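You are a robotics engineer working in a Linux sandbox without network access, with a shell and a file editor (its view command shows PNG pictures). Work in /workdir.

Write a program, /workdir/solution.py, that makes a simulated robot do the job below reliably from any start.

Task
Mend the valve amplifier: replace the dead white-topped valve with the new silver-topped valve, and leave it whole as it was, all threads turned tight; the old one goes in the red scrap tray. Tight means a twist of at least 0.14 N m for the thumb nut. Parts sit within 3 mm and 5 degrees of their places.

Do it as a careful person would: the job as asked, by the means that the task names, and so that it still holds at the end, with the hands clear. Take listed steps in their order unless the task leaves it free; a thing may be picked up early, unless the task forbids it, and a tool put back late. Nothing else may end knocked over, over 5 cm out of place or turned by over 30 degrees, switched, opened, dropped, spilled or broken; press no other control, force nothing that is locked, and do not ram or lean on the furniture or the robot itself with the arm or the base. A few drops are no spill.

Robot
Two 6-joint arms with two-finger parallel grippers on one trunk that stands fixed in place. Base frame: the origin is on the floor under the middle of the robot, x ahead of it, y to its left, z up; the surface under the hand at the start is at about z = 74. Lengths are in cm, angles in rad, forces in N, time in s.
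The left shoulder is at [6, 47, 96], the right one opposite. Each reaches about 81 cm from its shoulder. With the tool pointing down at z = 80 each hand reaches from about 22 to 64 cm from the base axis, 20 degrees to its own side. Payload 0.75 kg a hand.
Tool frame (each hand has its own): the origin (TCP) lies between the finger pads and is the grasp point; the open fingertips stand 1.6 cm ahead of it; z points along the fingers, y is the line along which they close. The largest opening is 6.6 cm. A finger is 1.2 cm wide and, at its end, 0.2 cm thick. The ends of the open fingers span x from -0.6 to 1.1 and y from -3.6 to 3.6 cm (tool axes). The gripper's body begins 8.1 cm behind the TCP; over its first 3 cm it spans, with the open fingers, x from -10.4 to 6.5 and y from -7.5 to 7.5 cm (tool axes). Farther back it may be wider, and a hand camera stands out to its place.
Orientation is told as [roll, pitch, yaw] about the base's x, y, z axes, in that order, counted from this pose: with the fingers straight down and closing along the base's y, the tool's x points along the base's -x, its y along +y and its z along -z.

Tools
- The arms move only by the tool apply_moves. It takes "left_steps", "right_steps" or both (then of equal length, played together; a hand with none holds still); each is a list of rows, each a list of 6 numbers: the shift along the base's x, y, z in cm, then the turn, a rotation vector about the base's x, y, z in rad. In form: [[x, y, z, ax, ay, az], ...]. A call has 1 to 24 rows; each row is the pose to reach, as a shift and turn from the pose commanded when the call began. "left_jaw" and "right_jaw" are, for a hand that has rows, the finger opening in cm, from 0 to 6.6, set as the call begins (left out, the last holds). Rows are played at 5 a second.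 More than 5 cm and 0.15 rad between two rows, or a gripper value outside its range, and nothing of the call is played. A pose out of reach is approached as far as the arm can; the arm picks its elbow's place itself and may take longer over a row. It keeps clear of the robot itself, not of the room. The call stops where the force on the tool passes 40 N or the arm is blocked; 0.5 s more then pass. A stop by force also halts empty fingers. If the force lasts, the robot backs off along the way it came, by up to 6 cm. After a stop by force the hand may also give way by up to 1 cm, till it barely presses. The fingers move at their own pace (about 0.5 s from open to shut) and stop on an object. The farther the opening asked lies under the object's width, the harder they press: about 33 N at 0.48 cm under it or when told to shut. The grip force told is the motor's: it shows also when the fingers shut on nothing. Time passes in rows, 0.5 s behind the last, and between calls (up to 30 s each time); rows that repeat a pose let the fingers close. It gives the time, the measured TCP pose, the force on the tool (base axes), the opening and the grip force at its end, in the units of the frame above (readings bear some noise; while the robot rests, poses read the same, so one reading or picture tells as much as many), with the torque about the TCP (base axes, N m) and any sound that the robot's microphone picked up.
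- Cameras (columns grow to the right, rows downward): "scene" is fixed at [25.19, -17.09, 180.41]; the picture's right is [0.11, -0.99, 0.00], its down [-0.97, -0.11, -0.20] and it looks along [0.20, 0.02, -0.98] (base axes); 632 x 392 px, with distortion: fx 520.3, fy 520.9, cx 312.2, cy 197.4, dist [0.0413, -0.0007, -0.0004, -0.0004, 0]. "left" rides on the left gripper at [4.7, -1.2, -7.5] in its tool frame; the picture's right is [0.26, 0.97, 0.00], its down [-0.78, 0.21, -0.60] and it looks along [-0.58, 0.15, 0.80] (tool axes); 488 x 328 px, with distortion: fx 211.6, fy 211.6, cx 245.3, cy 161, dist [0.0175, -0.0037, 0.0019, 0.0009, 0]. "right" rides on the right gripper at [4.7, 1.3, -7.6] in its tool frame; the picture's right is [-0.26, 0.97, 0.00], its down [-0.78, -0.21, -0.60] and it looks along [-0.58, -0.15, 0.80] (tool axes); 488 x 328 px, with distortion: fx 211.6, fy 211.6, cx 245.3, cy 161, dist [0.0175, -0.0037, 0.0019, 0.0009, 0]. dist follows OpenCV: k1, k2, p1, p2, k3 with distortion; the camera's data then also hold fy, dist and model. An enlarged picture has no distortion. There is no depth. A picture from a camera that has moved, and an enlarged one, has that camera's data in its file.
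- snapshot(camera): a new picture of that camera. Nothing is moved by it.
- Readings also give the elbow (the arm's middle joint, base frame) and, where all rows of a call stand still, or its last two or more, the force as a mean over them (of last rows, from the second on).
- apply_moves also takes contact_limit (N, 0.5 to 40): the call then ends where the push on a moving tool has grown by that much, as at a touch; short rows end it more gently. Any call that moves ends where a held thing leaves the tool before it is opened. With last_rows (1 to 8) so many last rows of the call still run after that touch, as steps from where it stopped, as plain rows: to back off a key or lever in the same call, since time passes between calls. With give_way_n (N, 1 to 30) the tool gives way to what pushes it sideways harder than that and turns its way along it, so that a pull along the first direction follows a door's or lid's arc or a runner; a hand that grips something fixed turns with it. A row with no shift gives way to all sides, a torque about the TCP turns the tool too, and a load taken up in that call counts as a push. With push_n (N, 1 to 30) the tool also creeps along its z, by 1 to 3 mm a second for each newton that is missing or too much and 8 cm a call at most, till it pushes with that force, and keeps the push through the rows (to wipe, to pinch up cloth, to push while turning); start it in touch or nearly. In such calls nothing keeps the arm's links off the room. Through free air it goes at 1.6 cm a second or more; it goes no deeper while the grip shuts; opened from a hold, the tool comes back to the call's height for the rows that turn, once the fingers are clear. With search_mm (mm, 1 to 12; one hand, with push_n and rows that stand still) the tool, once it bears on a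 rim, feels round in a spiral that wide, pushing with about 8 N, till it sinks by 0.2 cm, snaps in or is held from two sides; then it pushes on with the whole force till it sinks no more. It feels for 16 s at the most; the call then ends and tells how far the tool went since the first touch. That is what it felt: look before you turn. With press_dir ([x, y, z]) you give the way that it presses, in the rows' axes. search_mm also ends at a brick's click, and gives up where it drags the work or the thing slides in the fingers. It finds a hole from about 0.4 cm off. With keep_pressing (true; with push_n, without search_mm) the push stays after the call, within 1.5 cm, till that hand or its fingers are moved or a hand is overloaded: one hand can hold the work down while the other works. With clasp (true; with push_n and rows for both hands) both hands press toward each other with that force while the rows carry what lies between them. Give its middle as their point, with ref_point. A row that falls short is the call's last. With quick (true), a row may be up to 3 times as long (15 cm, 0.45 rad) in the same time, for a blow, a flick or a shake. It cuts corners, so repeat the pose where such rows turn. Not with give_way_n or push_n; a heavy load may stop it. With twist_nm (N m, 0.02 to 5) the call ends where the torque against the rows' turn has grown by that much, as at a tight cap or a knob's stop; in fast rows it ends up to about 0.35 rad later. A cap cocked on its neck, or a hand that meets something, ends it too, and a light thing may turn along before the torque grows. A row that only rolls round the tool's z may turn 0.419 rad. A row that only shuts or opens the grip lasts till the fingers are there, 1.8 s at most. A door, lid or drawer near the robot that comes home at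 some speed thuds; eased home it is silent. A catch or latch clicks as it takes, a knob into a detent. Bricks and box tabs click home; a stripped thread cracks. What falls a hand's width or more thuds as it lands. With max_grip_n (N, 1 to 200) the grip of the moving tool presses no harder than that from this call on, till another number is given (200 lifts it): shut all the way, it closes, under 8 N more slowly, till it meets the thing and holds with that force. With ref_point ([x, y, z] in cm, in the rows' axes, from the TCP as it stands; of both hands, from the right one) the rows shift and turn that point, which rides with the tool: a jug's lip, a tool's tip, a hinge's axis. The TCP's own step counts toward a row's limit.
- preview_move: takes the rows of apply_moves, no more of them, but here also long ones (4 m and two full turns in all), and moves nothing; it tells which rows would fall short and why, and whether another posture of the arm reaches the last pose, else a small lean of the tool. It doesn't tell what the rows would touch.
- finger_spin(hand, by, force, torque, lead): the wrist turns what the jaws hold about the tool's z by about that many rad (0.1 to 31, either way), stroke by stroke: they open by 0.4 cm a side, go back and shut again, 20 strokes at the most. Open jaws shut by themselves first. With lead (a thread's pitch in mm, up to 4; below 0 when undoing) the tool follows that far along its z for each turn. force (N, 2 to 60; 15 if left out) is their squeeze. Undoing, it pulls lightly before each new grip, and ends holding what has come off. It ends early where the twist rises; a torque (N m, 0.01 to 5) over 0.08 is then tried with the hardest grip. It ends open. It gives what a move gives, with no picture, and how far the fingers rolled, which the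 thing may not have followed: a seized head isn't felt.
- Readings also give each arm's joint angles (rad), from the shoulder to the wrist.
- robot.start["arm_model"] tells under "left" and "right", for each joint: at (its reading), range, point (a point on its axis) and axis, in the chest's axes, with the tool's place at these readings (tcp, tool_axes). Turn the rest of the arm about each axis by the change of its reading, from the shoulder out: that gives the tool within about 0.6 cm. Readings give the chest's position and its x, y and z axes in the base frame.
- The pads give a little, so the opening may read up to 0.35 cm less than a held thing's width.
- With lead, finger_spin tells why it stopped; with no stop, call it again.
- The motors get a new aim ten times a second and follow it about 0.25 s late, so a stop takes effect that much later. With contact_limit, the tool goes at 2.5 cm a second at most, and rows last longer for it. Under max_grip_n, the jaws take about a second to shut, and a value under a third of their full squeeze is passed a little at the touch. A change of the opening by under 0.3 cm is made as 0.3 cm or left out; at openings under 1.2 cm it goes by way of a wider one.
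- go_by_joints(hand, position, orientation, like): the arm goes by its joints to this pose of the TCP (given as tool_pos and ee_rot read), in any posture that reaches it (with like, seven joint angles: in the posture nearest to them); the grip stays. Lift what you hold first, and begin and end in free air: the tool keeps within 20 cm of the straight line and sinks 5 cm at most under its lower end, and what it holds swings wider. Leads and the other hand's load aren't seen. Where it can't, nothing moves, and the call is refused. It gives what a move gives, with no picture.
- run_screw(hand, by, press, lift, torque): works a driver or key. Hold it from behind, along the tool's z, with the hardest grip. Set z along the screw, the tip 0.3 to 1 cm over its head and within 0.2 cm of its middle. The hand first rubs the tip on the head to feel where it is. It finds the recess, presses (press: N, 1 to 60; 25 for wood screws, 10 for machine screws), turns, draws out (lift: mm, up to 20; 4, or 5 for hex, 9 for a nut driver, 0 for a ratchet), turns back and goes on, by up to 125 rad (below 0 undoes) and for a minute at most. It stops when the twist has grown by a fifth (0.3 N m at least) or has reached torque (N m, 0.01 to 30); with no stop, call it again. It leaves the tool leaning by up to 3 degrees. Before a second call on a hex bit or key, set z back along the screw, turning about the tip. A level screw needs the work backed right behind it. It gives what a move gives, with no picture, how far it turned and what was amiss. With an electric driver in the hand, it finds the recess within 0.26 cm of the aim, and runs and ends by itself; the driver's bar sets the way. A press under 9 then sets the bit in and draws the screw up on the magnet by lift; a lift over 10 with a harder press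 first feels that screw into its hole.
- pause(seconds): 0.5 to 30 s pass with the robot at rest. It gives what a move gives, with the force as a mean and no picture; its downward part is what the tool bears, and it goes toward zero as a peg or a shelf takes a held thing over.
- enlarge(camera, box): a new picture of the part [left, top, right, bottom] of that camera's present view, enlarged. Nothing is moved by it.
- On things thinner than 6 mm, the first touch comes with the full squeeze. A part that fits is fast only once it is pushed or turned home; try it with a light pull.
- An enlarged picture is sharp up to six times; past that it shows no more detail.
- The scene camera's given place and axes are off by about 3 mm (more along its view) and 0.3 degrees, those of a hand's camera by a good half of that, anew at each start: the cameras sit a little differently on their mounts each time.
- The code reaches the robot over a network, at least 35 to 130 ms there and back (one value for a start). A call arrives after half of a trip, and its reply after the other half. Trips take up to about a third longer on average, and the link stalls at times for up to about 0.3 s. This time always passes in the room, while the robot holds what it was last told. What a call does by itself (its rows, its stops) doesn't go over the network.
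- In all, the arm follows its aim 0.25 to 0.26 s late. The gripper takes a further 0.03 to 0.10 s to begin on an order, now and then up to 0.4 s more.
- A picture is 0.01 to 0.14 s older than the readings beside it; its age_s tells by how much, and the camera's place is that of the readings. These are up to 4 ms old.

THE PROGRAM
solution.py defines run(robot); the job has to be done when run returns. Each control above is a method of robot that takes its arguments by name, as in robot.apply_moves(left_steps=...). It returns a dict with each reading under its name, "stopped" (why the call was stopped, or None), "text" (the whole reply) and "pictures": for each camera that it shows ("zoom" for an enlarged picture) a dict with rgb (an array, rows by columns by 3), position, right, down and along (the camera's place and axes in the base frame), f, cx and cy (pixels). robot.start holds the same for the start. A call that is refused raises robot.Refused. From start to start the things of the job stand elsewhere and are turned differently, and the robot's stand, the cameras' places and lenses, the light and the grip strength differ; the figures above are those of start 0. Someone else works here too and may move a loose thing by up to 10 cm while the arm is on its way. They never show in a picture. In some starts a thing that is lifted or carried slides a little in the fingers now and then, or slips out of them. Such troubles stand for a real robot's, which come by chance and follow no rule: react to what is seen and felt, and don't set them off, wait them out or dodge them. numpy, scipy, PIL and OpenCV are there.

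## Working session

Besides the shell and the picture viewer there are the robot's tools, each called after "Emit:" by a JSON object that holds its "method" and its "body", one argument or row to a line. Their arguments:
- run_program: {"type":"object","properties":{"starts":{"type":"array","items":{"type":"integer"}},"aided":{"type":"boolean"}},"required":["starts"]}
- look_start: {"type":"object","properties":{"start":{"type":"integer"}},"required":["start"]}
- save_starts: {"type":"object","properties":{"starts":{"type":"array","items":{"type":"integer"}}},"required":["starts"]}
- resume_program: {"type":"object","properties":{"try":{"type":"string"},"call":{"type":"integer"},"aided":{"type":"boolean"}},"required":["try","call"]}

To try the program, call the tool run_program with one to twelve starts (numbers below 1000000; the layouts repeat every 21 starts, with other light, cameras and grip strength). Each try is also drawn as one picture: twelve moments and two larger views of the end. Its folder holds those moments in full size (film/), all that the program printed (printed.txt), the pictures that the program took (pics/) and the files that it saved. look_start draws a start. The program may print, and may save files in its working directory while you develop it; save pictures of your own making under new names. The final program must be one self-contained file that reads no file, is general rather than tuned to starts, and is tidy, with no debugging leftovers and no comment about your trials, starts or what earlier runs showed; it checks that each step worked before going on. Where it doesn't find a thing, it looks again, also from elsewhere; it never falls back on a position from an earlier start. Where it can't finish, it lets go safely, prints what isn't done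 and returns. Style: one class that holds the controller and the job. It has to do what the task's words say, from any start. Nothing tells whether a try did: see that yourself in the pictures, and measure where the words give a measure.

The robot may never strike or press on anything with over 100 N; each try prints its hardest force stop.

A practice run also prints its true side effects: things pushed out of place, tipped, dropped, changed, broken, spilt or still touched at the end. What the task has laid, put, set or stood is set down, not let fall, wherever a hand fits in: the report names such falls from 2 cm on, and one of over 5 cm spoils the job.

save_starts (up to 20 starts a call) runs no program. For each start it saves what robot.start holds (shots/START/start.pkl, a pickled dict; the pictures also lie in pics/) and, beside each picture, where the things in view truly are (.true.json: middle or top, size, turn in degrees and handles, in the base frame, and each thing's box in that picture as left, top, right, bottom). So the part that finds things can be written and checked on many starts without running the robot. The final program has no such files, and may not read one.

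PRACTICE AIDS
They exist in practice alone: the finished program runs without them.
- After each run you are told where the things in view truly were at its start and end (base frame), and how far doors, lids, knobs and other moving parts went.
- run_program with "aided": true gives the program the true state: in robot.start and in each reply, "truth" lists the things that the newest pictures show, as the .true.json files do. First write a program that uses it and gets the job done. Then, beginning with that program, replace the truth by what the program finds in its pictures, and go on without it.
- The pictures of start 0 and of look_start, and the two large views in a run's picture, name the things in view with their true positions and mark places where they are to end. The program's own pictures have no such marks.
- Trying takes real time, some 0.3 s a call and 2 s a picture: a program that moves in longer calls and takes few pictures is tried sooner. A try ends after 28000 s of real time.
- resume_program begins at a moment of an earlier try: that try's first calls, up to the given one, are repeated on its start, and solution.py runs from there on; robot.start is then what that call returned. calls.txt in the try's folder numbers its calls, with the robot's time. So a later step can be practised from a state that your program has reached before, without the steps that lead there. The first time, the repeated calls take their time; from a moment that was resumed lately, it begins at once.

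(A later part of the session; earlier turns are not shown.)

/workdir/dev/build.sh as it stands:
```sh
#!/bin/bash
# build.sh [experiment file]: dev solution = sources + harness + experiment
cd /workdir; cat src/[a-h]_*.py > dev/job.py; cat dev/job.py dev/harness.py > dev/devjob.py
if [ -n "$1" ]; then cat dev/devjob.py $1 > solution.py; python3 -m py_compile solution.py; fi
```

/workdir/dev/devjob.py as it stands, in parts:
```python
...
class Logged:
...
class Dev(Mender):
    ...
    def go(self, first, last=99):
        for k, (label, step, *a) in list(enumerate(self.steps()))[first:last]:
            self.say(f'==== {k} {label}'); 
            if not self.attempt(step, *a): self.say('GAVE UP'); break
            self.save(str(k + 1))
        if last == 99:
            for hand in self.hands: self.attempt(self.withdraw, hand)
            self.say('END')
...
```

```bash
cd /workdir; cat src/g_handling.py
```

```text
    # ------------------------------------------------------------------------------------------ handling

    def trim(self, hand, goal, point=PAD, turning=False, above=0., within=.003):
        """Bring a point of the tool to its place at goal, or to where the shoulder alone will lower it there.

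        The wrist makes small corrections; for a large one, or one in height, the arm comes down anew.
        """
        weights, bias, free = np.diag([1, 1, 1, 0, 0, 20 * turning]), 0, [1, 3, 4, 5]
        for tries_left in range(6, -1, -1):
            T, change = self.where(hand), np.zeros(6)
            J = np.kron(np.eye(2), self.bench()[:3, :3].T) @ jacobian(self.joints(hand), hand.side, point)
            miss = np.r_[moved(goal, point) - moved(T, point), gap(goal, T)[3:]]
            change[free] = np.linalg.lstsq(weights @ J[:, free], weights @ miss, rcond=.002)[0]
            leaning = norm(gap(self.where(hand, self.solve(hand, goal)), shifted(T, J @ change))[3:5])
            change[1], low = 0, miss[2] + above
            coarse = abs(low) > .3 or np.abs(change[3:5]).max() > .03 or leaning > .04
            if not tries_left or not coarse and np.abs(change).max() < within:
                break
            if coarse and tries_left > 2:
                bias = np.clip(bias + .6 * low, -.6, .6)
                aim = shifted(goal, (above + bias) * EZ)
                aim = shifted(aim, (moved(goal, point) - moved(self.where(hand, self.solve(hand, goal)), point)))
                self.glide(hand, shifted(aim, 1.2 * EZ))
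                self.glide(hand, aim, .5)
            else:
                self.inch(hand, np.clip(change, -.03, .03), rows=1)
        if norm(miss[:3] + above * EZ) > .7 + above / 2:
            raise Trouble(f'the {hand.name} hand does not get to its place')

    def lower(self, hand, depth, point):
        """Lower a point of the tool by the shoulder alone, by a depth or till the tool bears on something."""
        steps = int(abs(depth) / .3) + 1
        for _ in range(steps):
            self.inch(hand, np.eye(6)[1] * -depth / steps / jacobian(self.joints(hand), hand.side, point)[2, 1], rows=1)
            if self.now[hand.name + '_contact_force'][2] > TOUCH:
                break

    def settle(self, hand, goal, point, turning=False, beyond=0.):
        """From just above, bring a point of the tool down to its place at goal, or try to bring it beyond."""
        self.trim(hand, goal, point, turning, HOVER)
        self.lower(hand, max(0, (moved(self.where(hand), point) - moved(goal, point))[2] + beyond), point)

    def press(self, hand, goal, force):
        """Aim at a pose and as far beyond it, downward, as gives a force there."""
        q = self.solve(hand, goal)
        torques = -force * jacobian(q, hand.side, PAD)[2]
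        hand.way = np.where(COMPLIANCE > 0, np.sign(torques), hand.way)
        command = q + lag(q, hand.side, hand.way) + COMPLIANCE * torques
        self.play(hand, np.linspace(hand.command, command, 5)[1:])

    def headroom(self, thing, T):
        """How far above a grip the fingertips are well clear of the thing."""
        top = (moved(thing.T, thing.sort.points[:, :3])[:, 2] + thing.sort.points[:, 3]).max()
        return top - moved(T, 1.68 * EZ)[2] + 1.8

    def approach(self, hand, thing, grip, spread=.4):
        """Put the open fingers round a thing, after a look at it from just above."""
        sort, room = thing.sort, self.headroom(thing, thing.T @ grip)
        self.travel(hand, shifted(thing.T @ grip, room * EZ), jaw=sort.opening)
        views = self.sight(hand, moved(thing.T, sort.middle), sort.span + 1.5)
        if not self.spot(hand, thing, views[1], .1 if thing.fitted else spread).good and not thing.fitted:
            self.lose(thing, thing.T)
        self.glide(hand, shifted(thing.T @ grip, (room - 1) * EZ))
        self.glide(hand, shifted(thing.T @ grip, HOVER * EZ), .8)
        self.settle(hand, thing.T @ grip, moved(inv(grip), NUT.middle) if sort is NUT else PAD)

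    def forget(self, thing, T):
        """Note that a thing has to be looked for near a pose."""
        thing.T, thing.last, thing.fitted = None, moved(T, thing.sort.middle), False

    def lose(self, thing, T):
        self.forget(thing, T)
        raise Trouble(f'the {thing.name} is not where it was')

    def pinch(self, hand, thing):
        self.set_jaw(hand, 0)
        if abs(self.width(hand) - thing.sort.width) > .4:
            self.lose(thing, thing.T)

    def grasp(self, hand, thing, grip):
        """Shut the fingers on a thing; they centre it and square it to their faces."""
        self.pinch(hand, thing)
        astray = offset(inv(self.where(hand)) @ thing.T @ grip, pose(), PAD)
        hand.taken = hand.grip = nudged(pose(), astray * [1, 0, 1, 0, 1, 0], PAD) @ inv(grip)
        hand.held, thing.T, thing.unrest = thing, None, .04

    def grips(self, sort):
        """Ways to take an upright part from above, each with a cost; a long part anywhere along it."""
        leans = (0,) if sort is NUT else (0, .15, -.15, .3, -.3)
        if not sort.folds:
            return [(abs(lean), grip_pose(sort.hold, yaw, lean) @ TIPS) for lean in leans for yaw in headings(8)]
        return [(abs(lean) + .5 * abs(along) + 2 * higher,
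                 pose(along * EY) @ grip_pose(sort.hold - .35 + higher, side * np.pi / 2, lean) @ TIPS)
                for along, lean, higher, side in product((0, 2.5, -2.5, 5, -5), leans, (0, .35), (1, -1))]

    def holds(self, sort, slant):
        """Ways to take a thing whose axis slants by some angle, each with a cost."""
        if sort.folds:
            return self.grips(sort)
        back = pose(-max(.3, 1.4 - sort.width / 2) * EZ)
        return [(abs(lean) + 3 * abs(roll * np.sin(slant)),
                 grip_pose(sort.waist, flip + roll, np.cos(flip) * (lean - slant)) @ back)
                for lean, roll, flip in product((0, .25, -.25, .5, -.5, .7, -.7),
                                                (0, .25, -.25, .45, -.45, 1, -1, 1.57), (0, np.pi))]

    def take(self, thing, plan):
        """Have a thing in a hand as planned, lifted clear."""
        if plan.cost == np.inf:
            raise Trouble(f'there is no good grip for the {thing.name}')
        hand = self.use(plan.hand)
        if not hand.held:
            self.approach(hand, thing, plan.grip)
            self.grasp(hand, thing, plan.grip)
            self.rise(hand, thing.sort.entry + .5, .4)
            self.rise(hand, (thing.sort.guided - thing.sort.entry) * thing.fitted + 1.5)
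            thing.fitted = False
        return hand, plan.goal

    def fetch(self, thing, grips, goals, hands=None, easy=np.inf):
        """Take a thing in one of some grips that suits one of some goals; if that is not easy, move it first."""
        hands = hands or self.hands
        for limit in easy, np.inf, np.inf, np.inf, None:
            self.recall(thing)
            plan = self.plan(thing, grips, goals, hands)
            if thing.fitted or limit is None or plan.cost < limit:
                return self.take(thing, plan)
            self.rearrange(thing, grips[0][1], goals, hands)

    def rearrange(self, thing, grip, goals, hands):
        """Move a thing that lies badly to where a grip is easy, and turn it as near to its usual pose as can be."""
        sort, scene = thing.sort, self.scene(without=thing)

        def effort(hand, T):
            return min(6, self.effort(hand, shifted(T @ grip, .4 * EZ), sort.opening, scene, askew=sort.askew))

        user, holder = min(hands, key=lambda hand: min(effort(hand, T) for _, T in goals)), self.holder(thing)
        turns = [(10 * (slant - sort.slants[0]), rest) for slant, rest in zip(sort.slants, sort.rests)]
        turns += [(1.5, resting(sort, slant)) for slant in (.25, -.25) if len(sort.slants) > 1]
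        places = [(cost + far + 2 * effort(user, T), T @ inv(sort.rests[0]))
                  for far, spot in ((0, (-10, -27)), (2, (-14, -7)))
                  for cost, T in self.parking(thing, spot, headings(8))]
        holds = [(0, inv(holder.grip))] if holder else self.holds(sort, tilt(thing.T))
        places = [(cost + more, T @ rest) for cost, T in places for more, rest in turns]
        plan = self.plan(thing, holds, places, self.hands)
        if plan.cost == np.inf and not holder:
            return self.shove(thing)
        self.set_down(*self.take(thing, plan))
        self.forget(thing, thing.T)

    def pushes(self, thing, scene):
        """The free ways along which a thing can be pushed, each with a cost: best to more room, along its length."""
        points, own = moved(thing.T, thing.sort.points[:, :3]), np.arctan2(thing.T[1, 1], thing.T[0, 1])
        for yaw, far in product(np.r_[headings(8), headings(4) + own], (4, 9, 15)):
            way = rot(yaw * EZ) @ EX
            rooms = [distance(scene, points + way * part).min() for part in np.linspace(0, far, far)]
            now, then = (moved(self.bench(), points + way * part)[:, 0] for part in (0, far))
            if min(rooms) > min(0, rooms[0]) - .1 and min(NEAR_X, now.min() - .5) < then.min() and then.max() < FAR_X:
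                yield .2 * (far + then.mean()) - 3 * min(rooms[-1], 4) - np.ptp(points @ way), yaw, far

    def shove(self, thing):
        """With the fingertips, push a thing away that lies too near something for any grip."""
        sort, scene, best = thing.sort, self.scene(without=thing), Record(cost=np.inf)
        points, middle = moved(thing.T, sort.points[:, :3]), moved(thing.T, sort.middle)
        middle[2] = min(middle[2], points[:, 2].min() + .6)
        stances = [(2 * norm([roll, pitch]) + 5 * abs(aside) + abs(np.sin(turn)),
                    pose(aside * EY, rot([roll, pitch, 0])) @ grip_pose(1.08, turn) @ pose(-.35 * EX))
                   for roll, pitch, turn, aside in product(np.linspace(-.5, .5, 9), np.linspace(-.5, .5, 5),
                                                           headings(4), (0, .4, -.4))]
        stances = [(cost, shifted(T, lacking(T, 1.2) * EZ)) for cost, T in stances]
        for (cost, yaw, far), (more, stance), hand in product(sorted(self.pushes(thing, scene)), stances, self.hands):
            cost += more + 3 * (hand is self.left)
            if cost < best.cost - .1:
                T, way = pose(middle) @ turned(yaw) @ stance, rot(yaw * EZ) @ EX
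                fingers = moved(T, hand_points(1.2)[:, :3])
                touch = (points @ way).min() - (fingers[fingers[:, 2] < points[:, 2].max() + .5] @ way).max()
                path = [shifted(T, way * (touch + part)) for part in np.linspace(-.8, far, 2 + far // 3)]
                for T in path:
                    cost += self.effort(hand, T, 1.2, scene) / len(path) if cost < best.cost else 0
                if cost < best.cost:
                    best = Record(cost=cost, hand=hand, start=path[0], end=path[-1], place=shifted(thing.T, far * way))
        if best.cost == np.inf:
            raise Trouble(f'the {thing.name} cannot be reached')
        hand = self.use(best.hand)
        self.travel(hand, shifted(best.start, 5 * EZ), jaw=1.2)
        self.sight(hand)
        self.forget(thing, best.place)
        self.glide(hand, shifted(best.start, 1.5 * EZ))
        self.glide(hand, shifted(best.start, HOVER * EZ), .4)
        self.settle(hand, best.start, PAD)
        self.glide(hand, best.end, .6)
        self.rise(hand, 5)

    def use(self, hand):
        """Get the other hand out of this one's way."""
        other = self.left if hand is self.right else self.right
        if -other.side * moved(self.bench(), self.where(other)[:3, 3])[1] < 36:
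            self.stand_by(other)
        return hand

    def release(self, hand, T):
        """Let go of the held thing, which now stands at T, and draw back to where the camera sees it."""
        thing = hand.held
        self.set_jaw(hand, thing.sort.opening)
        hand.held, thing.T = None, T
        self.rise(hand, self.headroom(thing, self.where(hand)))
        views = self.sight(hand, moved(T, thing.sort.middle), thing.sort.span + 1.5)
        if not self.spot(hand, thing, views[1], .1 if thing.fitted else .5).good:
            self.lose(thing, T)

    def set_down(self, hand, goal):
        """Lower the held thing onto what is under its goal, and let go."""
        sort = hand.held.sort
        self.travel(hand, shifted(goal @ inv(hand.grip), 2.5 * EZ))
        self.sight(hand)
        short = lacking(goal @ inv(hand.grip), sort.width)
        T = shifted(goal @ inv(hand.grip), short * EZ)
        self.glide(hand, shifted(T, 1.5 * EZ))
        self.glide(hand, shifted(T, HOVER * EZ), .4)
        self.lower(hand, max(0, gap(self.where(hand), T)[2] + .25), PAD)
        if lacking(shifted(T, -.1 * EZ), sort.width):
            self.lower(hand, -.25, PAD)
        astray = moved(self.where(hand) @ hand.grip, sort.middle) - moved(goal, sort.middle)
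        if astray[2] > short + 1.5:
            raise Trouble(f'something is in the way of the {hand.held.name}')
        self.release(hand, shifted(goal, astray * [1, 1, 0]))

    def height_over(self, hand, seat):
        """How high the held part is over its seat. The arm bends when it presses, so this is not kept."""
        kept, mouth = (self.state, self.cov.copy()), hand.held.sort.mouth
        self.sight(hand, slack=2.5)
        height = moved(self.where(hand) @ hand.grip, mouth)[2] - moved(seat, mouth)[2]
        self.state, self.cov = kept
        return height

    def engage(self, hand, seat, feel=False):
        """Start the held part onto the pins or into the hole of its seat, trying round about if it sticks.

        With feel it is twisted, each way in turn, till its pins drop in. Gives the seat, turned as the part then is.
        """
        sort = hand.held.sort
        focus, keyed = moved(seat, sort.mouth + sort.entry * EZ), sort.folds == 2

        def over(height):
            return shifted(seat, height * EZ) @ inv(hand.grip)

        self.travel(hand, over(sort.guided + 2.4))
        self.sight(hand, focus, sort.span + 2)
        self.glide(hand, over(sort.guided + 1.4))
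        for k, aside in enumerate(np.vstack([np.zeros((3, 3)), .13 * circle(6)[[0, 3, 1, 4, 2, 5]], .25 * circle(6)])):
            self.glide(hand, over(sort.entry + 1.4))
            self.glide(hand, over(sort.entry + HOVER), .4)
            self.sight(hand, focus, sort.span + 2)
            point = moved(hand.grip, sort.mouth)
            self.settle(hand, shifted(over(sort.entry), aside), point, keyed, beyond=1)
            if feel:
                self.twist_in(hand, point, np.sign(hand.command[5]) * (-1) ** (k + 1))
            if self.height_over(hand, seat) < sort.started:
                return seat @ turned(0 if keyed else gap(self.where(hand) @ hand.grip, seat)[5])
        raise Trouble(f'the {hand.held.name} does not go onto its seat')

    def twist(self, hand):
        """The torque that holds the tool back from turning about its z."""
        return -np.dot(self.now[hand.name + '_torque'], (self.bench() @ self.where(hand))[:3, 2])

    def twist_in(self, hand, point, way):
        """Turn a valve that bears on its pins till they catch in their holes."""
        for _ in range(16):
            self.roll(hand, .07 * way)
            if abs(self.twist(hand)) > .18:
                self.roll(hand, -.05 * way)
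                return self.lower(hand, .4, point)

    def push_home(self, hand, seat, force):
        """Press the engaged part down onto its seat, and see that it is there."""
        for share in (.3, .7, 1):
            self.press(hand, seat @ inv(hand.grip), share * force)
        height = self.height_over(hand, seat)
        self.press(hand, shifted(seat, height * EZ) @ inv(hand.grip), 0)
        if height > .45:
            raise Trouble(f'the {hand.held.name} does not go home')
```

```bash
cd /workdir; cat src/h_job.py
```

```text
    # ----------------------------------------------------------------------------------------------- job

    def survey(self):
        """Calibrate the cameras and find the amplifier, the block, the new valve and the tray."""
        for hand in self.left, self.right:
            self.stand_by(hand)
            self.calibrate(hand)
        self.find_amplifier(self.right)
        for name in 'block', 'new valve', 'tray':
            self.recall(self.things[name])

    def stand_valve(self):
        """Pick the new valve up slantwise and stand it in the block, where it can be taken from above."""
        valve, block = self.things['new valve'], self.things['block']
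        grips = [(3 * (slant - .95), grip_pose(VALVE.waist, 0, -slant) @ pose(-.2 * EZ)) for slant in (.95, 1.1)]
        goals = [(0, block.T @ pose(BLOCK_Z * EZ) @ turned(yaw)) for yaw in headings(24)]
        hand, seat = self.fetch(valve, grips, goals, [self.right], easy=3)
        seat = self.engage(hand, seat)
        self.push_home(hand, seat, 2)
        self.release(hand, seat)

    def nut_grip(self, nut):
        """The grip on a nut on its stud: the lower the nut, the higher, to stay off the cage."""
        return grip_pose(NUT.hold + (NUT_Z + LEAD * THREAD - nut.T[2, 3]) / 2, 0) @ TIPS

    def park(self, name, spot):
        """Take a part off the amplifier and stand it on the table."""
        thing = self.things[name]
        self.recall(thing)
        if thing.T is None or thing.T[2, 3] > DECK_Z - 1:
            self.set_down(*self.fetch(thing, self.grips(thing.sort), self.parking(thing, spot)))

    def wound(self, hand, T, grip, angle):
        """A round part's pose, turned so that the last joint reads an angle in a grip on it."""
        return T @ turned(hand.side * (self.solve(hand, T @ grip)[5] - angle))

    def stroke(self, hand, angle):
        """Turn the last joint to an angle while the others rest."""
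        rest = self.eased(hand)
        self.play(hand, [rest, rest + ROLL * (angle - rest[5])])

    def spin(self, hand, nut, way):
        """Give a nut a full stroke: way is 1 to tighten and -1 to undo."""
        self.pinch(hand, nut)
        self.stroke(hand, way * hand.side * STROKE)
        nut.screwed += 2 * way * STROKE
        nut.T = shifted(nut.seat, LEAD * np.clip(THREAD - nut.screwed, 0, THREAD) * EZ)

    def centre(self, hand, nut, above, within):
        grip = self.nut_grip(nut)
        nut.T = self.wound(hand, nut.T, grip, self.joints(hand)[5])
        self.trim(hand, nut.T @ grip, moved(inv(grip), NUT.middle), above=above, within=within)

    def regrip(self, hand, nut, angle):
        """Open the fingers and turn them back to an angle, keeping them round a nut and above the cage."""
        self.set_jaw(hand, NUT.opening)
        self.centre(hand, nut, .18, .02)
        self.stroke(hand, angle)
        self.centre(hand, nut, 0, .008)

    def reach_nut(self, nut, way):
        """Put a hand round a nut on its stud, wound up for a stroke."""
        grip = self.nut_grip(nut)
        hand = self.use(min(self.hands, key=lambda hand: 3 * (hand is self.left) + self.effort(
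            hand, self.wound(hand, nut.T, grip, 0) @ grip, NUT.opening, self.scene(without=nut), NUT.entry, NUT.askew)))
        nut.T = self.wound(hand, nut.T, grip, -way * hand.side * STROKE)
        self.approach(hand, nut, grip)
        return hand

    def undo(self, name, spot):
        """Spin a thumb nut off its stud and stand it on the table."""
        nut = self.things[name]
        self.recall(nut)
        if nut.fitted:
            hand = self.reach_nut(nut, -1)
            for _ in range(12):
                self.spin(hand, nut, -1)
                if nut.screwed < -STROKE and self.comes_off(hand, nut):
                    break
                self.regrip(hand, nut, hand.side * STROKE)
            else:
                raise Trouble(f'the {name} does not come off')
        self.park(name, spot)

    def comes_off(self, hand, nut):
        """Pull lightly at a nut in the fingers, and keep it if it follows."""
        grip = self.nut_grip(nut)
        seat = nut.T = self.wound(hand, nut.T, grip, self.joints(hand)[5])
        self.grasp(hand, nut, grip)
        for _ in range(2):
            self.rise(hand, 1.2, .3)
        nut.fitted = self.height_over(hand, seat) < .5
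        if nut.fitted:
            hand.held, nut.T = None, seat
        return not nut.fitted

    def do_up(self, name):
        """Start a thumb nut on its stud, spin it down tight, and tighten it once more from a fresh grip."""
        nut = self.things[name]
        self.recall(nut)
        if nut.fitted:
            hand = self.reach_nut(nut, 1)
        else:
            hand, _ = self.fetch(nut, self.grips(NUT), [(0, nut.seat @ turned(yaw)) for yaw in headings(8)])
            self.engage(hand, self.wound(hand, nut.seat, inv(hand.grip), -hand.side * STROKE))
            hand.held, nut.fitted, nut.screwed, nut.T = None, True, 0, shifted(nut.seat, LEAD * THREAD * EZ)
            self.roll(hand, hand.side * STROKE - hand.command[5])
            nut.screwed = 2 * STROKE
            self.regrip(hand, nut, -hand.side * STROKE)
        tight = 0
        for _ in range(11):
            if nut.screwed + 3 * STROKE < THREAD:
                self.spin(hand, nut, 1)
            else:
                tight += self.tighten(hand, nut, tight)
            if tight == 2:
                self.set_jaw(hand, NUT.opening)
                return self.rise(hand, 4)
            self.regrip(hand, nut, -hand.side * STROKE)
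        raise Trouble(f'the {name} does not get tight')

    def tighten(self, hand, nut, seated):
        """Turn a nut on in small steps, for a stroke at the most, and tell whether it has got tight.

        The twist as read includes the wrist's friction. Weak fingers slip before it is well over the least,
        and then creep off the nut.
        """
        twists = [0] * 7
        self.pinch(hand, nut)
        while hand.side * hand.command[5] < STROKE - .25 and self.width(hand) > NUT.width - .13:
            self.roll(hand, hand.side * (.09 if seated or max(twists[-2:]) > .11 else .25))
            twists.append(self.twist(hand))
            if np.mean(twists[-2:]) > TIGHT + .13 or np.mean(twists[-7:]) > TIGHT + .02:
                return True
        return False

    def find_dead(self):
        """Tell the dead valve by its white top; a silver top mirrors the room and is mostly dark."""
        hand, valves = self.use(self.right), [self.things[side + ' valve'] for side in ('right', 'left')]
        for yaw in np.pi / 2, -np.pi / 2, 0:
            self.travel(hand, grip_pose(18, yaw, -.2), jaw=6.6)
            view = self.sight(hand)[0]
            tops = [moved(valve.T, square(.5, .1) + 7 * EZ) for valve in valves]
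            if in_sight(view, np.vstack(tops), self.screens(hand)).all():
                light = [np.percentile(colours(view, top).sum(1), 30) for top in tops]
                if max(light) > 1.5 * min(light):
                    self.dead = valves[int(np.argmax(light))]
                    self.things['new valve'].seat = self.dead.seat
                    return
        raise Trouble('the dead valve cannot be told from the good one')

    def hand_over(self, valve):
        """Pull a valve from its socket with the right hand, and pass it to the left one."""
        right, left = self.hands
        middle = pose(moved(inv(self.bench()), [34, 2, 92]))
        goals = [(skew, middle @ turned(-1.6 - skew) @ VALVE.rests[0] @ turned(roll))
                 for skew in (0, .4) for roll in headings(8)]
        _, goal = self.fetch(valve, self.grips(VALVE), goals, [right])
        self.travel(right, goal @ inv(right.grip))
        self.sight(right)
        T, grip = self.where(right) @ right.grip, grip_pose(1.2, 0, -1.8)
        valve.T, valve.unrest = T @ turned(np.arctan2(-T[2, 1], -T[2, 0])), .4
        self.approach(left, valve, grip, .6)
        self.grasp(left, valve, grip)
        self.set_jaw(right, 5)
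        right.held = None
        self.glide(right, self.where(right) @ pose(-7 * EZ), 1.5)
        self.stand_by(right)

    def scrap(self, may_wait):
        """Lay the dead valve in the tray, which only the left hand reaches.

        If it has fallen among the parts on the table, it may wait there till they are back in their places.
        """
        valve, tray, holds = self.dead, self.things['tray'], self.holds(VALVE, np.pi / 2)
        lying = [pose(.75 * EZ) @ turned(yaw) @ pose(-1.85 * EX) @ VALVE.rests[0] for yaw in (np.pi / 2, -np.pi / 2)]
        self.recall(tray)
        self.recall(valve)
        if valve.T is not None:
            x, y, z = np.abs(moved(inv(tray.T) @ valve.T, VALVE.middle))
            if z < 3 and (may_wait or x < 4 and y < 6):
                return
        if valve.fitted or self.right.held is valve and tilt(self.right.grip) > 2.6:
            self.hand_over(valve)
        self.fetch(valve, holds, [(0, tray.T @ T) for T in lying], [self.left])
        self.travel(self.left, pose(tray.T[:3, 3] + 16 * EZ) @ grip_pose(0, -np.pi / 2))
        self.forget(tray, tray.T)
        self.recall(tray)
        self.set_down(*self.fetch(valve, holds, [(0, tray.T @ T) for T in lying], [self.left]))

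    def refit(self, name, force):
        """Take a part from the table and push it home on its seat, a long one the way round that it was."""
        thing = self.things[name]
        yaws = (0, np.pi) if thing.sort.folds else headings(8)
        goals = [(yaw * thing.sort.folds, thing.seat @ turned(yaw)) for yaw in yaws]
        hand, seat = self.fetch(thing, self.grips(thing.sort), goals)
        seat = self.engage(hand, seat, feel=thing.sort is VALVE)
        self.push_home(hand, seat, force)
        thing.fitted = True
        self.release(hand, seat)

    def plug_in(self):
        """Plug the new valve in, after standing it up again if it has fallen."""
        valve = self.things['new valve']
        self.recall(valve)
        if tilt(self.right.grip) < 2.6 if valve.T is None else tilt(valve.T) > .5:
            self.stand_valve()
        self.refit(valve.name, 20)

    def steps(self):
        return [('find the things', self.survey),
                ('stand the new valve up', self.stand_valve),
                ('undo the right nut', self.undo, 'right nut', (-11, -21)),
                ('undo the left nut', self.undo, 'left nut', (-11, -15.5)),
                ('lift the cage off', self.park, 'cage', (-17, 2)),
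                ('pull the right cap', self.park, 'right cap', (-16, -14.5)),
                ('pull the left cap', self.park, 'left cap', (-16, -19.5)),
                ('lift the retainer off', self.park, 'retainer', (-8, -33)),
                ('find the dead valve', self.find_dead),
                ('take the dead valve out', self.scrap, True),
                ('plug the new valve in', self.plug_in),
                ('put the retainer back', self.refit, 'retainer', 4),
                ('push the left cap on', self.refit, 'left cap', 20),
                ('push the right cap on', self.refit, 'right cap', 20),
                ('put the cage back', self.refit, 'cage', 4),
                ('tighten the right nut', self.do_up, 'right nut'),
                ('tighten the left nut', self.do_up, 'left nut'),
                ('put the dead valve in the tray', self.scrap, False)]

    def recover(self):
        """After a trouble, note what has left the fingers, and get the hands off the work."""
        self.cov[42:, 42:] += np.diag([.4, .4, 0, .015]) ** 2
        for hand in self.hands:
            hand.balked.append(self.where(hand))
            if hand.held and abs(self.width(hand) - hand.held.sort.width) > .5:
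                hand.held.last, hand.held.fitted, hand.held = self.where(hand)[:3, 3], False, None
            with suppress(Trouble, self.robot.Refused):
                if not hand.held and self.width(hand) < 6:
                    self.set_jaw(hand, min(6.6, self.width(hand) + 1.2))
                if hand.adrift:
                    self.anchor(hand)
                if self.where(hand)[2, 3] < 18:
                    self.rise(hand, 3)

    def attempt(self, step, *arguments):
        """Do a step, and after a trouble take it up again from where things then are."""
        for _ in range(9):
            try:
                step(*arguments)
                return True
            except (Trouble, self.robot.Refused) as trouble:
                print(f'Trouble: {trouble}.')
                self.recover()
        return False

    def withdraw(self, hand):
        """Lay down what a hand still holds, and take the hand clear."""
        if hand.held:
            self.park(hand.held.name, (-14, -24))
        self.stand_by(hand)

    def mend(self):
        steps = self.steps()
        while steps and self.attempt(*steps[0][1:]):
            steps.pop(0)
        for hand in self.hands:
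            self.attempt(self.withdraw, hand)
        print('Not done: ' + ', '.join(step[0] for step in steps) + '.' if steps else 'The amplifier is mended.')


def run(robot):
    Mender(robot).mend()
```

```bash
cd /workdir; dev/build.sh; (time python3 /tmp/t1.py) 2>&1 | cut -c1-200 | tail -26; cat /tmp/f4.py; cat /tmp/dropper.py; cat dev/harness.py
```

```text
0 33.8s plan inf 0.1s; plan inf 2.5s; shove right from [ 51.48 -30.5   81.48]; plan 0.97 2.0s; OK
1 1.2s plan 0.94 1.2s; OK
2 1.0s plan 0.29 1.0s; OK
3 1.3s plan 1.08 1.3s; OK
4 20.0s plan inf 0.0s; plan 0.53 0.7s; relaid by right at [ 35.65 -33.  ] z [0. 1. 0.]; plan 0.29 1.1s; OK
5 26.6s plan inf 0.1s; plan 1.34 1.8s; relaid by right at [ 35.65 -33.  ] z [0. 1. 0.]; plan 0.29 1.6s; OK
6 1.6s plan 1.04 1.6s; OK
7 1.4s plan 0.99 1.4s; OK
8 26.6s plan inf 0.1s; plan 0.81 2.8s; relaid by right at [ 35.65 -36.  ] z [-0. -1.  0.]; plan 0.30 2.2s; OK
9 2.2s plan 1.05 2.2s; OK
10 26.7s plan 4.70 1.8s; plan 0.54 1.0s; relaid by right at [ 35.65 -33.  ] z [0. 1. 0.]; plan 0.29 0.9s; OK
11 28.6s plan inf 0.1s; plan 0.91 0.7s; relaid by right at [ 34.94 -41.29] z [ 0.71 -0.71  0.  ]; plan 0.29 1.1s; OK
12 23.1s plan inf 0.1s; plan 0.36 0.3s; relaid by right at [ 36.36 -32.71] z [-0.71  0.71  0.  ]; plan 0.30 0.7s; OK
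13 1.0s plan 1.33 1.0s; OK
14 1.2s plan 1.31 1.2s; OK
15 1.2s plan 0.40 1.2s; OK
16 1.0s plan 0.29 1.0s; OK
17 2.7s plan 0.90 2.7s; OK
18 15.9s plan inf 0.0s; plan 0.39 0.0s; relaid by right at [ 34.94 -41.29] z [ 0.71 -0.71  0.  ]; plan 0.29 0.1s; OK
19 1.2s plan 0.29 1.2s; OK

real	0m57.923s
user	1m54.452s
sys	0m0.144s
"""Drop fuzz: a small part lies at random near or on the amplifier."""
import sys; sys.path.insert(0,'/tmp')
from f1 import *
import f1
def setup2(k, seed, *_):
    rng = np.random.default_rng(seed * 100 + k); run = RUNS[rng.integers(len(RUNS))]
    m = state(run, k); th = m.things[STEP[k]]
    for h in m.hands: h.balked = []
    if th.T is None: return None
    scene = m.scene(without=th); side = np.sign(th.seat[1, 3])
    for _ in range(900):
        p = np.array([rng.uniform(-8, 3), side * rng.uniform(3, 18), 0]); p = on_top(m.scene(without=th, small=False), p[None])[0]
        rest = th.sort.rests[rng.choice([0, 0, -1, -2])]
        T = pose(p) @ turned(rng.uniform(0, 7)) @ rest
        pts = moved(T, th.sort.points[:, :3]); room = (distance(scene, pts + .15 * EZ) - th.sort.points[:, 3]).min()
        if room > .03 and p[2] < 4.5 and (p[2] < .1 or 3.7 < p[2] < 3.9): break
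    else: return None
    th.T = T; m.info = f'{k} {seed} {run[4:]} {th.name} at {moved(T, th.sort.middle).round(1)} tilt {tilt(T):.1f} bench {m.state[42:44].round()}'
    return m
f1.setup = setup2
if __name__ == '__main__':
    from multiprocessing import Pool
    with Pool(2) as p:
        for k in map(int, sys.argv[2:]):
            rs = [r for r in p.map(trial, [(k, s) for s in range(int(sys.argv[1]))], 1) if r]
            print('STEP', k, 'ok', sum('OK' in r for r in rs), 'of', len(rs), 'shoved', sum('travel' in r for r in rs), 'relaid', sum(' by ' in r for r in rs), flush=True)
            for r in rs:
                if 'OK' not in r: print('   ', r[:190], flush=True)
class Dropper(Dev):
    """Test only: lets a part go in mid travel."""
    drops = {}
    def follow(self, hand, path, jaw=None):
        name = hand.held and hand.held.name
        if name in self.drops and self.drops[name] == self.step_no and sys._getframe(1).f_code.co_name == 'travel':
            del self.drops[name]; k = max(1, int(len(path) * self.rng.uniform(.1, .95)))
            super().follow(hand, path[:k]); self.say('TESTDROP', name, self.where(hand)[:3, 3])
            self.play(hand, [hand.command] * 3, jaw=self.width(hand) + 1.2); self.play(hand, [hand.command] * 5, jaw=0)
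            raise Trouble('test drop')
        return super().follow(hand, path, jaw)
    def some(self, order, drops):
        self.drops = dict(drops); self.rng = np.random.default_rng(int(abs(self.now['right_tool_pos'][0] * 1000 + self.now['left_tool_pos'][1] * 77777)))
        for k in order:
            self.step_no = k; self.go(k, k + 1)
            if 'GAVE UP' in open('log.txt').read(): break
        self.say('END')

# ================================================================ development harness
import pickle, time, sys, os
np.set_printoptions(precision=2, suppress=True, linewidth=200)
SORTS = {k.name: k for k in (NUT, CAP, CAGE, RETAINER, VALVE, BLOCK, TRAY, AMPLIFIER)}
class Logged:
    def __init__(s, robot):
        s.r = robot; s.start = robot.start; s.Refused = robot.Refused; s.f = open('log.pkl', 'wb'); s.n = 0; s.truth = None
        s.put('start', {}, robot.start)
    def put(s, name, k, r):
        r = dict(r); r.pop('pictures', None)
        pickle.dump((s.n, name, k, r), s.f); s.f.flush(); s.n += 1
    def note(s, **k):
        pickle.dump((s.n - 1, 'note', k, {}), s.f); s.f.flush()
    def __getattr__(s, name):
        def f(**k):
            r = getattr(s.r, name)(**k); s.put(name, k, r)
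            if name == 'enlarge': s.truth = r.get('truth')
            if r.get('heard'): log('     heard:', r['heard'], 'call', s.n - 1)
            if r.get('stopped') or 'out of reach' in r['text']:
                log('     STOPPED:', r['stopped'], [l for l in r['text'].split('\n') if not l.startswith(('left_', 'right_', 'chest'))])
            return r
        return f
def draw(view, items, colours=((0, 255, 0), (255, 0, 255), (0, 255, 255))):
    im = np.ascontiguousarray(view.rgb[:, :, ::-1]).copy()
    for (body, T, screens), c in zip(items, colours):
        for u in outline(body, T, view, screens).pixels: cv2.circle(im, (int(u[0] * 8), int(u[1] * 8)), 4, c, -1, cv2.LINE_AA, 3)
    return im
_make_view = make_view
def make_view(picture, T, cast):
    v = _make_view(picture, T, cast); v.rgb = picture['rgb']; return v
_print = print; LOG = []; STRICT = False
def log(*a):
    with open('log.txt', 'a') as f: _print(*a, file=f)
_recognise = recognise
def recognise(sort, view, screens, *a, **k):
    t = time.time(); f = _recognise(sort, view, screens, *a, **k)
    if hasattr(view, 'nv') and not hasattr(view, 'T0'):
        log(f'  v{view.nv} recognise {sort.name} {f.score:.2f}', *((f.T[:3, 3], f.T[:3, 2], f'n{f.support:.0f}') if f.score else ()), f'{time.time()-t:.1f}s')
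        if f.score: cv2.imwrite(f's{view.nv:03d}.jpg', draw(view, [(sort.shape, f.T, screens)]))
    return f
_tint = tint
def tint(view, points, colour):
    t = _tint(view, points, colour)
    if len(points) <= 121: log(f'  v{view.nv} tint {t.sum()/121:.2f} of {len(points)}')
    return t
class Dev(Mender):
    nv = 0; base = 0
    def say(self, *a): log(f'[{self.now["time"]:.0f}s c{self.robot.n - 1 + self.base}]', *a)
    def look(self, hand, focus=None, radius=None):
        v = super().look(hand, focus, radius); v.nv = self.nv; self.nv += 1; self.last = v
        cv2.imwrite(f'v{v.nv:03d}.png', v.rgb[:, :, ::-1])
        self.robot.note(nv=v.nv, view=hand.name, T=v.T, tool=self.where(hand), w=self.width(hand), f=v.f, c=v.c, cast=v.cast, bench=self.bench(), mount=hand.mount,
                        held=hand.held and hand.held.name, grip=hand.grip, things={n: (t.sort.name, t.T, t.fitted) for n, t in self.things.items()})
        return v
    def calibrate(self, hand):
        m = hand.mount; f = super().calibrate(hand); log('  mount', hand.name, f'{f.score:.2f}', hand.mount[:3, 3] - m[:3, 3]); return f
    def locate(self, hand, views, *a, **k):
        before = self.where(hand); t = time.time(); f = super().locate(hand, views, *a, **k); d = gap(inv(f.T) @ before, before)
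        log(f'  v{views[0].nv} locate {hand.name[0]} {f.score:.2f} n{f.support:.0f} far {f.surprise*2:.1f}', d[:3], np.degrees(d[3:]).round(1), '' if f.good else 'BAD')
        for v in views:
            self.robot.note(nv=v.nv, Tfit=v.T, score=f.score, good=f.good)
            cv2.imwrite(f'd{v.nv:03d}.jpg', draw(v, [(self.scene(), pose() if f.good else f.T, self.screens(hand))]))
        return f
    def spot(self, hand, thing, view, *a, **k):
        T = thing.T; f = super().spot(hand, thing, view, *a, **k); d = gap(f.T, T)
        log(f'  v{view.nv} spot {thing.name} {f.score:.2f} n{f.support:.0f}', f.T[:3, 3], 'by', d[:3], np.degrees(d[3:]).round(1), '' if f.good else 'BAD')
        cv2.imwrite(f'p{view.nv:03d}.jpg', draw(view, [(thing.sort.shape, f.T, self.screens(hand))]))
        return f
    def inspect(self, hand, views, *a, **k):
        f = super().inspect(hand, views, *a, **k); d = offset(inv(self.where(hand)) @ f.T @ inv(hand.taken), pose(), PAD)
        log(f'  v{views[-1].nv} inspect {hand.held.name} {f.score:.2f} n{f.support:.0f}', d[:3], np.degrees(d[3:]).round(1), '' if f.good else 'BAD')
        cv2.imwrite(f'i{views[-1].nv:03d}.jpg', draw(views[-1], [(hand.held.sort.shape, f.T, self.screens(hand, False)), (self.scene(), pose(), self.screens(hand))]))
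        return f
    def force(self, hand): return np.array(self.now[hand.name + '_contact_force'])
    def plan(self, thing, *a, **k):
        t = time.time(); p = super().plan(thing, *a, **k)
        self.say('plan', thing.name, f'{p.cost:.2f} {time.time()-t:.1f}s', *((p.hand.name, self.solve(p.hand, thing.T @ p.grip) if thing.T is not None else '', '->', p.goal[:3, 3], self.solve(p.hand, p.goal @ p.grip)) if p.cost < np.inf else ()))
        return p
    def trim(self, hand, goal, point=PAD, *a, **k):
        e = lambda: moved(self.where(hand), point) - moved(goal, point); a0 = e(); n = self.robot.n; super().trim(hand, goal, point, *a, **k)
        log('  trim', a0, '->', e(), np.degrees(gap(self.where(hand), goal)[3:]).round(1), self.robot.n - n, 'calls')
    def settle(self, hand, goal, point, *a, **k):
        super().settle(hand, goal, point, *a, **k); log('  settled', moved(self.where(hand), point) - moved(goal, point), self.force(hand))
    def grasp(self, hand, thing, *a, **k):
        try: return super().grasp(hand, thing, *a, **k)
        finally: self.say('grasp', thing.name, self.width(hand), self.force(hand))
    def height_over(self, hand, seat):
        m = hand.held.sort.mouth; j = moved(self.where(hand) @ hand.grip, m) - moved(seat, m); h = super().height_over(hand, seat)
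        self.say(f'height {hand.held.name} seen {h:.2f} joints', j, 'force', self.force(hand)); return h
    def release(self, hand, T):
        self.say('release', hand.held.name, 'off', gap(self.where(hand) @ hand.grip, T)[:3], 'force', self.force(hand)); return super().release(hand, T)
    def recover(self):
        import traceback; self.say('RECOVER', traceback.format_exc().strip().split('\n')[-1]); super().recover()
    def attempt(self, step, *a):
        if STRICT: step(*a); return True
        return super().attempt(step, *a)
    def go(self, first, last=99):
        for k, (label, step, *a) in list(enumerate(self.steps()))[first:last]:
            self.say(f'==== {k} {label}'); 
            if not self.attempt(step, *a): self.say('GAVE UP'); break
            self.save(str(k + 1))
        if last == 99:
            for hand in self.hands: self.attempt(self.withdraw, hand)
            self.say('END')
    def tighten(self, hand, nut, *a):
        n = self.robot.n; self.twists = []; r = super().tighten(hand, nut, *a); self.say('tighten', r, np.array(self.twists), self.width(hand), self.now[hand.name + '_gripper_force']); return r
    def roll(self, hand, *a, **k):
        super().roll(hand, *a, **k); self.twists.append(self.twist(hand))
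    twists = []
    def play(self, hand, commands, jaw=None):
        q0, c0 = self.joints(hand), hand.command
        try: super().play(hand, commands, jaw)
        finally: self.robot.note(play=hand.name, q0=q0, c0=c0, q=self.joints(hand), c=hand.command, way=hand.way.copy(), rows=len(commands), jaw=jaw, held=hand.held and hand.held.name, by=[sys._getframe(i).f_code.co_name for i in (1, 2, 3)], t=self.now['time'])
    def seek_seated(self, hand, thing):
        r = super().seek_seated(hand, thing)
        if r: self.say('SEATED', thing.name, thing.T[:3, 3])
        return r
    def stroke(self, hand, angle):
        z = self.where(hand)[2, 3]; r = super().stroke(hand, angle)
        self.say('stroke', f'{self.joints(hand)[5]:.2f}', self.width(hand), self.now[hand.name + '_torque'][2], self.force(hand), f'tips {z - 1.68 - NUT_Z:.2f} -> {self.where(hand)[2, 3] - 1.68 - NUT_Z:.2f}')
        return r
    def save(self, name):
        st = {k: v for k, v in self.__dict__.items() if k not in ('robot', 'last')}; st['now'] = {k: v for k, v in self.now.items() if k != 'pictures'}
        st['base'] = self.robot.n - 1 + self.base; pickle.dump(st, open(f'state_{name}.pkl', 'wb')); self.say('CHECKPOINT', name)
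    @classmethod
    def resume(cls, robot, path):
        s = cls.__new__(cls); s.__dict__.update(pickle.load(open(path, 'rb'))); s.robot = robot
        for t in s.things.values(): t.sort = SORTS[t.sort.name]; t.__dict__.setdefault('unrest', .04)
        for h in s.hands: h.__dict__.setdefault('balked', [])
        return s
    def true(self, *words):
        for t in self.robot.truth or []:
            if any(w in t['name'] for w in words): log('     truth', t['name'], np.array(t['centre']) - self.bench()[:3, 3], t.get('yaw'), t.get('tilt'))
```

```bash
cd /workdir; (timeout 1500 python3 /tmp/f4.py 24 15 16 > /tmp/f4.out 2>&1 &) ; cat /tmp/full.py; ls runs | grep -E '^05[5-9]'; cat > /tmp/x161.py <<'EOF'
def run(robot):
    for name in 'left', 'right':
        robot.start['pictures'][name] = robot.snapshot(camera=name)['pictures'][name]
    Dev(Logged(robot)).go(0, 2)
EOF
dev/build.sh /tmp/x161.py; nproc
```

```text
def run(robot):
    s = Dev(Logged(robot)); s.go(0)
055_start161
056_start161
057_start164
057_start171
058_start154
059_start114
2
```

Emit:
{"method": "resume_program", "body": {
  "try": "054_start161",
  "call": 35
}}

```text
start 161: the program ran to its end; ended at 220 s after 120 calls; force stops 0; side effects: none; picture: runs/061_start161/film.png
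truly, at the start (base frame, cm): valve cage middle [45.7, -5.0, 82.6], turned -90.0 degrees; silver-topped valve middle [45.7, -2.6, 81.1], turned -90.0 degrees; silver-topped valve middle [57.2, -26.1, 75.5], turned -81.0 degrees; thumb nut middle [45.7, 2.8, 88.2], turned -90.0 degrees; thumb nut middle [45.7, -12.8, 88.2], turned -90.0 degrees; dead white-topped valve middle [45.7, -7.4, 81.1], turned -90.0 degrees; amp scrap top [46.0, 18.2, 74.4], turned -90.0 degrees; amplifier chassis middle [47.9, -5.0, 81.3], turned -90.0 degrees; red scrap tray middle [46.0, 18.2, 75.4], turned -90.0 degrees
truly, at the end (base frame, cm): valve retainer middle [45.7, -5.0, 85.1], turned -90.0 degrees; valve cage middle [45.7, -5.0, 82.6], turned -90.0 degrees; silver-topped valve middle [45.7, -2.6, 81.1], turned -90.0 degrees; silver-topped valve middle [45.5, -27.0, 79.1], turned -158.0 degrees; thumb nut middle [45.7, 2.8, 88.2], turned -90.0 degrees; thumb nut middle [45.7, -12.8, 88.2], turned -90.0 degrees; dead white-topped valve middle [45.7, -7.4, 81.1], turned -90.0 degrees; amp scrap top [46.0, 18.2, 74.4], turned -90.0 degrees; amplifier chassis middle [47.9, -5.0, 81.3], turned -90.0 degrees; amplifier leaflet middle [77.3, -14.1, 87.3], turned -87.0 degrees; pickup cover middle [51.5, 51.5, 74.9], turned -90.0 degrees; red scrap tray middle [46.0, 18.2, 75.4], turned -90.0 degrees; cream coil middle [47.5, 64.0, 74.6], turned -86.0 degrees
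```

```bash
cd /workdir; grep -vE 'locate|tint' runs/061_start161/log.txt | cut -c1-170 | tail -40; cat /tmp/f4.out
```

```text
  mount left 0.89 [0.12 0.2  0.2 ]
  mount right 0.92 [0.04 0.01 0.07]
  v2 recognise amplifier 0.87 [45.26 -6.45 -0.85] [0.02 0.03 1.  ] n101 1.8s
  v5 recognise wooden block 0.75 [ -0.1  -22.    -0.07] [-0.  0.  1.] n184 0.8s
  v7 recognise valve 0.65 [  2.66 -15.03   1.2 ] [ 0.99 -0.14  0.  ] n104 0.8s
  v9 recognise scrap tray 0.75 [-3.22 24.    0.01] [-0.  0.  1.] n37 0.6s
  v11 recognise scrap tray 0.77 [ 0.2  23.34  0.04] [ 0.01 -0.    1.  ] n140 0.7s
[89s c19] CHECKPOINT 1
[89s c19] ==== 1 stand the new valve up
[89s c19] plan new valve inf 0.0s
[89s c19] plan new valve inf 0.1s
  trim [0.09 0.11 0.56] -> [0.26 0.06 0.71] [ 0.8 -0.1 -1.1] 7 calls
  settled [-0.06  0.12  0.09] [-5.5 -1.3  2.5]
  v15 recognise valve 0.60 [-10.52 -12.45   0.95] [ 0.86 -0.52  0.01] n98 0.8s
[122s c41] plan new valve inf 0.0s
[122s c41] plan new valve 0.80 0.1s right [ 0.94  0.61  1.86 -0.74  0.81 -1.09] -> [-10.   -28.     1.47] [0.23 0.43 2.25 1.02 0.61 0.91]
  v17 spot new valve 0.64 n107 [-10.78 -12.39   1.47] by [-0.26  0.07 -0.  ] [-0.  -0.1 -0.2] 
  trim [0.   0.01 0.52] -> [-0.01  0.1   0.32] [-0.2 -0.   0.7] 6 calls
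  settled [-0.03 -0.02  0.19] [-0.7  0.3  3.5]
[146s c56] grasp new valve 2.66 [-1.1 -0.3  0.8]
  v18 inspect new valve 0.69 n79 [ 0.07 -0.01 -0.05] [-0.1  0.6  0.1] 
[164s c66] release new valve off [0.   0.   0.03] force [-2.2 -2.6 10.3]
  v20 spot new valve 0.59 n106 [-10.28 -28.1    1.51] by [ 0.01 -0.05  0.04] [ 0.2 -0.  -0.2] 
  v22 recognise valve 0.60 [-10.36 -28.11   1.41] [0.01 1.   0.  ] n101 0.8s
[166s c72] plan new valve 0.29 0.1s right [ 0.77  0.67  1.81 -0.46  1.2  -0.5 ] -> [ -0.1  -22.     2.26] [ 0.08  0.74  1.68  1.03  1.24 -2.38]
  v24 spot new valve 0.55 n104 [-10.25 -28.25   1.46] by [ 0.11 -0.14 -0.01] [-0.1  0.   0.3] 
  trim [-0.13 -0.13  0.43] -> [0.21 0.14 0.45] [ 0.6 -0.4  0.6] 5 calls
  settled [ 0.09 -0.05  0.06] [-5.3 -5.8  2.9]
[188s c86] grasp new valve 2.82 [-0.5  0.5  0.1]
  v26 inspect new valve 0.69 n189 [ 0.06  0.01 -0.18] [ 0.6  0.8 -0.8] 
  v28 inspect new valve 0.69 n189 [ 0.06  0.   -0.16] [ 0.5 -0.2 -0.7] 
  trim [-0.18 -0.05  0.36] -> [0.23 0.07 0.55] [ 0.2 -0.2 -0.7] 6 calls
  settled [-0.32  0.07 -0.71] [-3.5 -0.1  5. ]
  v29 inspect new valve 0.62 n96 [ 0.06 -0.01 -0.19] [ 0.3  0.4 -0.4] 
[210s c109] height new valve seen 0.73 joints [-0.32  0.07  0.69] force [-3.5 -0.1  5. ]
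  v30 inspect new valve 0.60 n97 [ 0.07  0.   -0.2 ] [ 0.4 -0.5 -0.6] 
[215s c113] height new valve seen 0.06 joints [-0.11  0.07  0.05] force [-2.2 -1.5  8.1]
[217s c114] release new valve off [-0.06  0.06  0.04] force [ 1.6 -1.6  1.1]
  v32 spot new valve 0.69 n39 [ -0.07 -22.12   2.27] by [ 0.03 -0.12  0.01] [-0.  0.  0.] 
[220s c118] CHECKPOINT 2
STEP 15 ok 24 of 24 shoved 3 relaid 23
```

```bash
cd /workdir; cat src/[a-h]_*.py > solution.py; python3 -m py_compile solution.py; awk 'length>120' solution.py; rm -rf /tmp/src_062; cp -r src /tmp/src_062; sed -n 1,30p solution.py; grep -nE 'open\(|pickle|imwrite|truth|start ?[0-9]|trial|run [0-9]' solution.py; cat /tmp/f4.out
```

```text
"""Mend the valve amplifier.

The amplifier is taken apart from the top (thumb nuts, cage, caps, retainer), the dead valve is laid in
the scrap tray, the new valve is stood up in the wooden block and plugged in, and all is put back.

The arms are soft and read their pose some degrees wrong, so edge models of the parts are fitted to the
hand cameras' pictures: the amplifier tells where a hand truly is, and a held part how it sits in the
fingers. Lengths are in cm, angles in rad, forces in N; poses are 4 x 4 matrices.
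"""
from contextlib import suppress
from functools import lru_cache
from itertools import product, takewhile
from types import SimpleNamespace as Record

import cv2
import numpy as np
from scipy.spatial import ConvexHull
from scipy.spatial.transform import Rotation

# ---------------------------------------------------------------------------------------------- geometry

EX, EY, EZ = np.eye(3)
DOWN = np.diag([-1., 1., -1.])
norm = np.linalg.norm


def unit(v):
    return v / np.maximum(norm(v, axis=-1, keepdims=True), 1e-9)


STEP 15 ok 24 of 24 shoved 3 relaid 23
```

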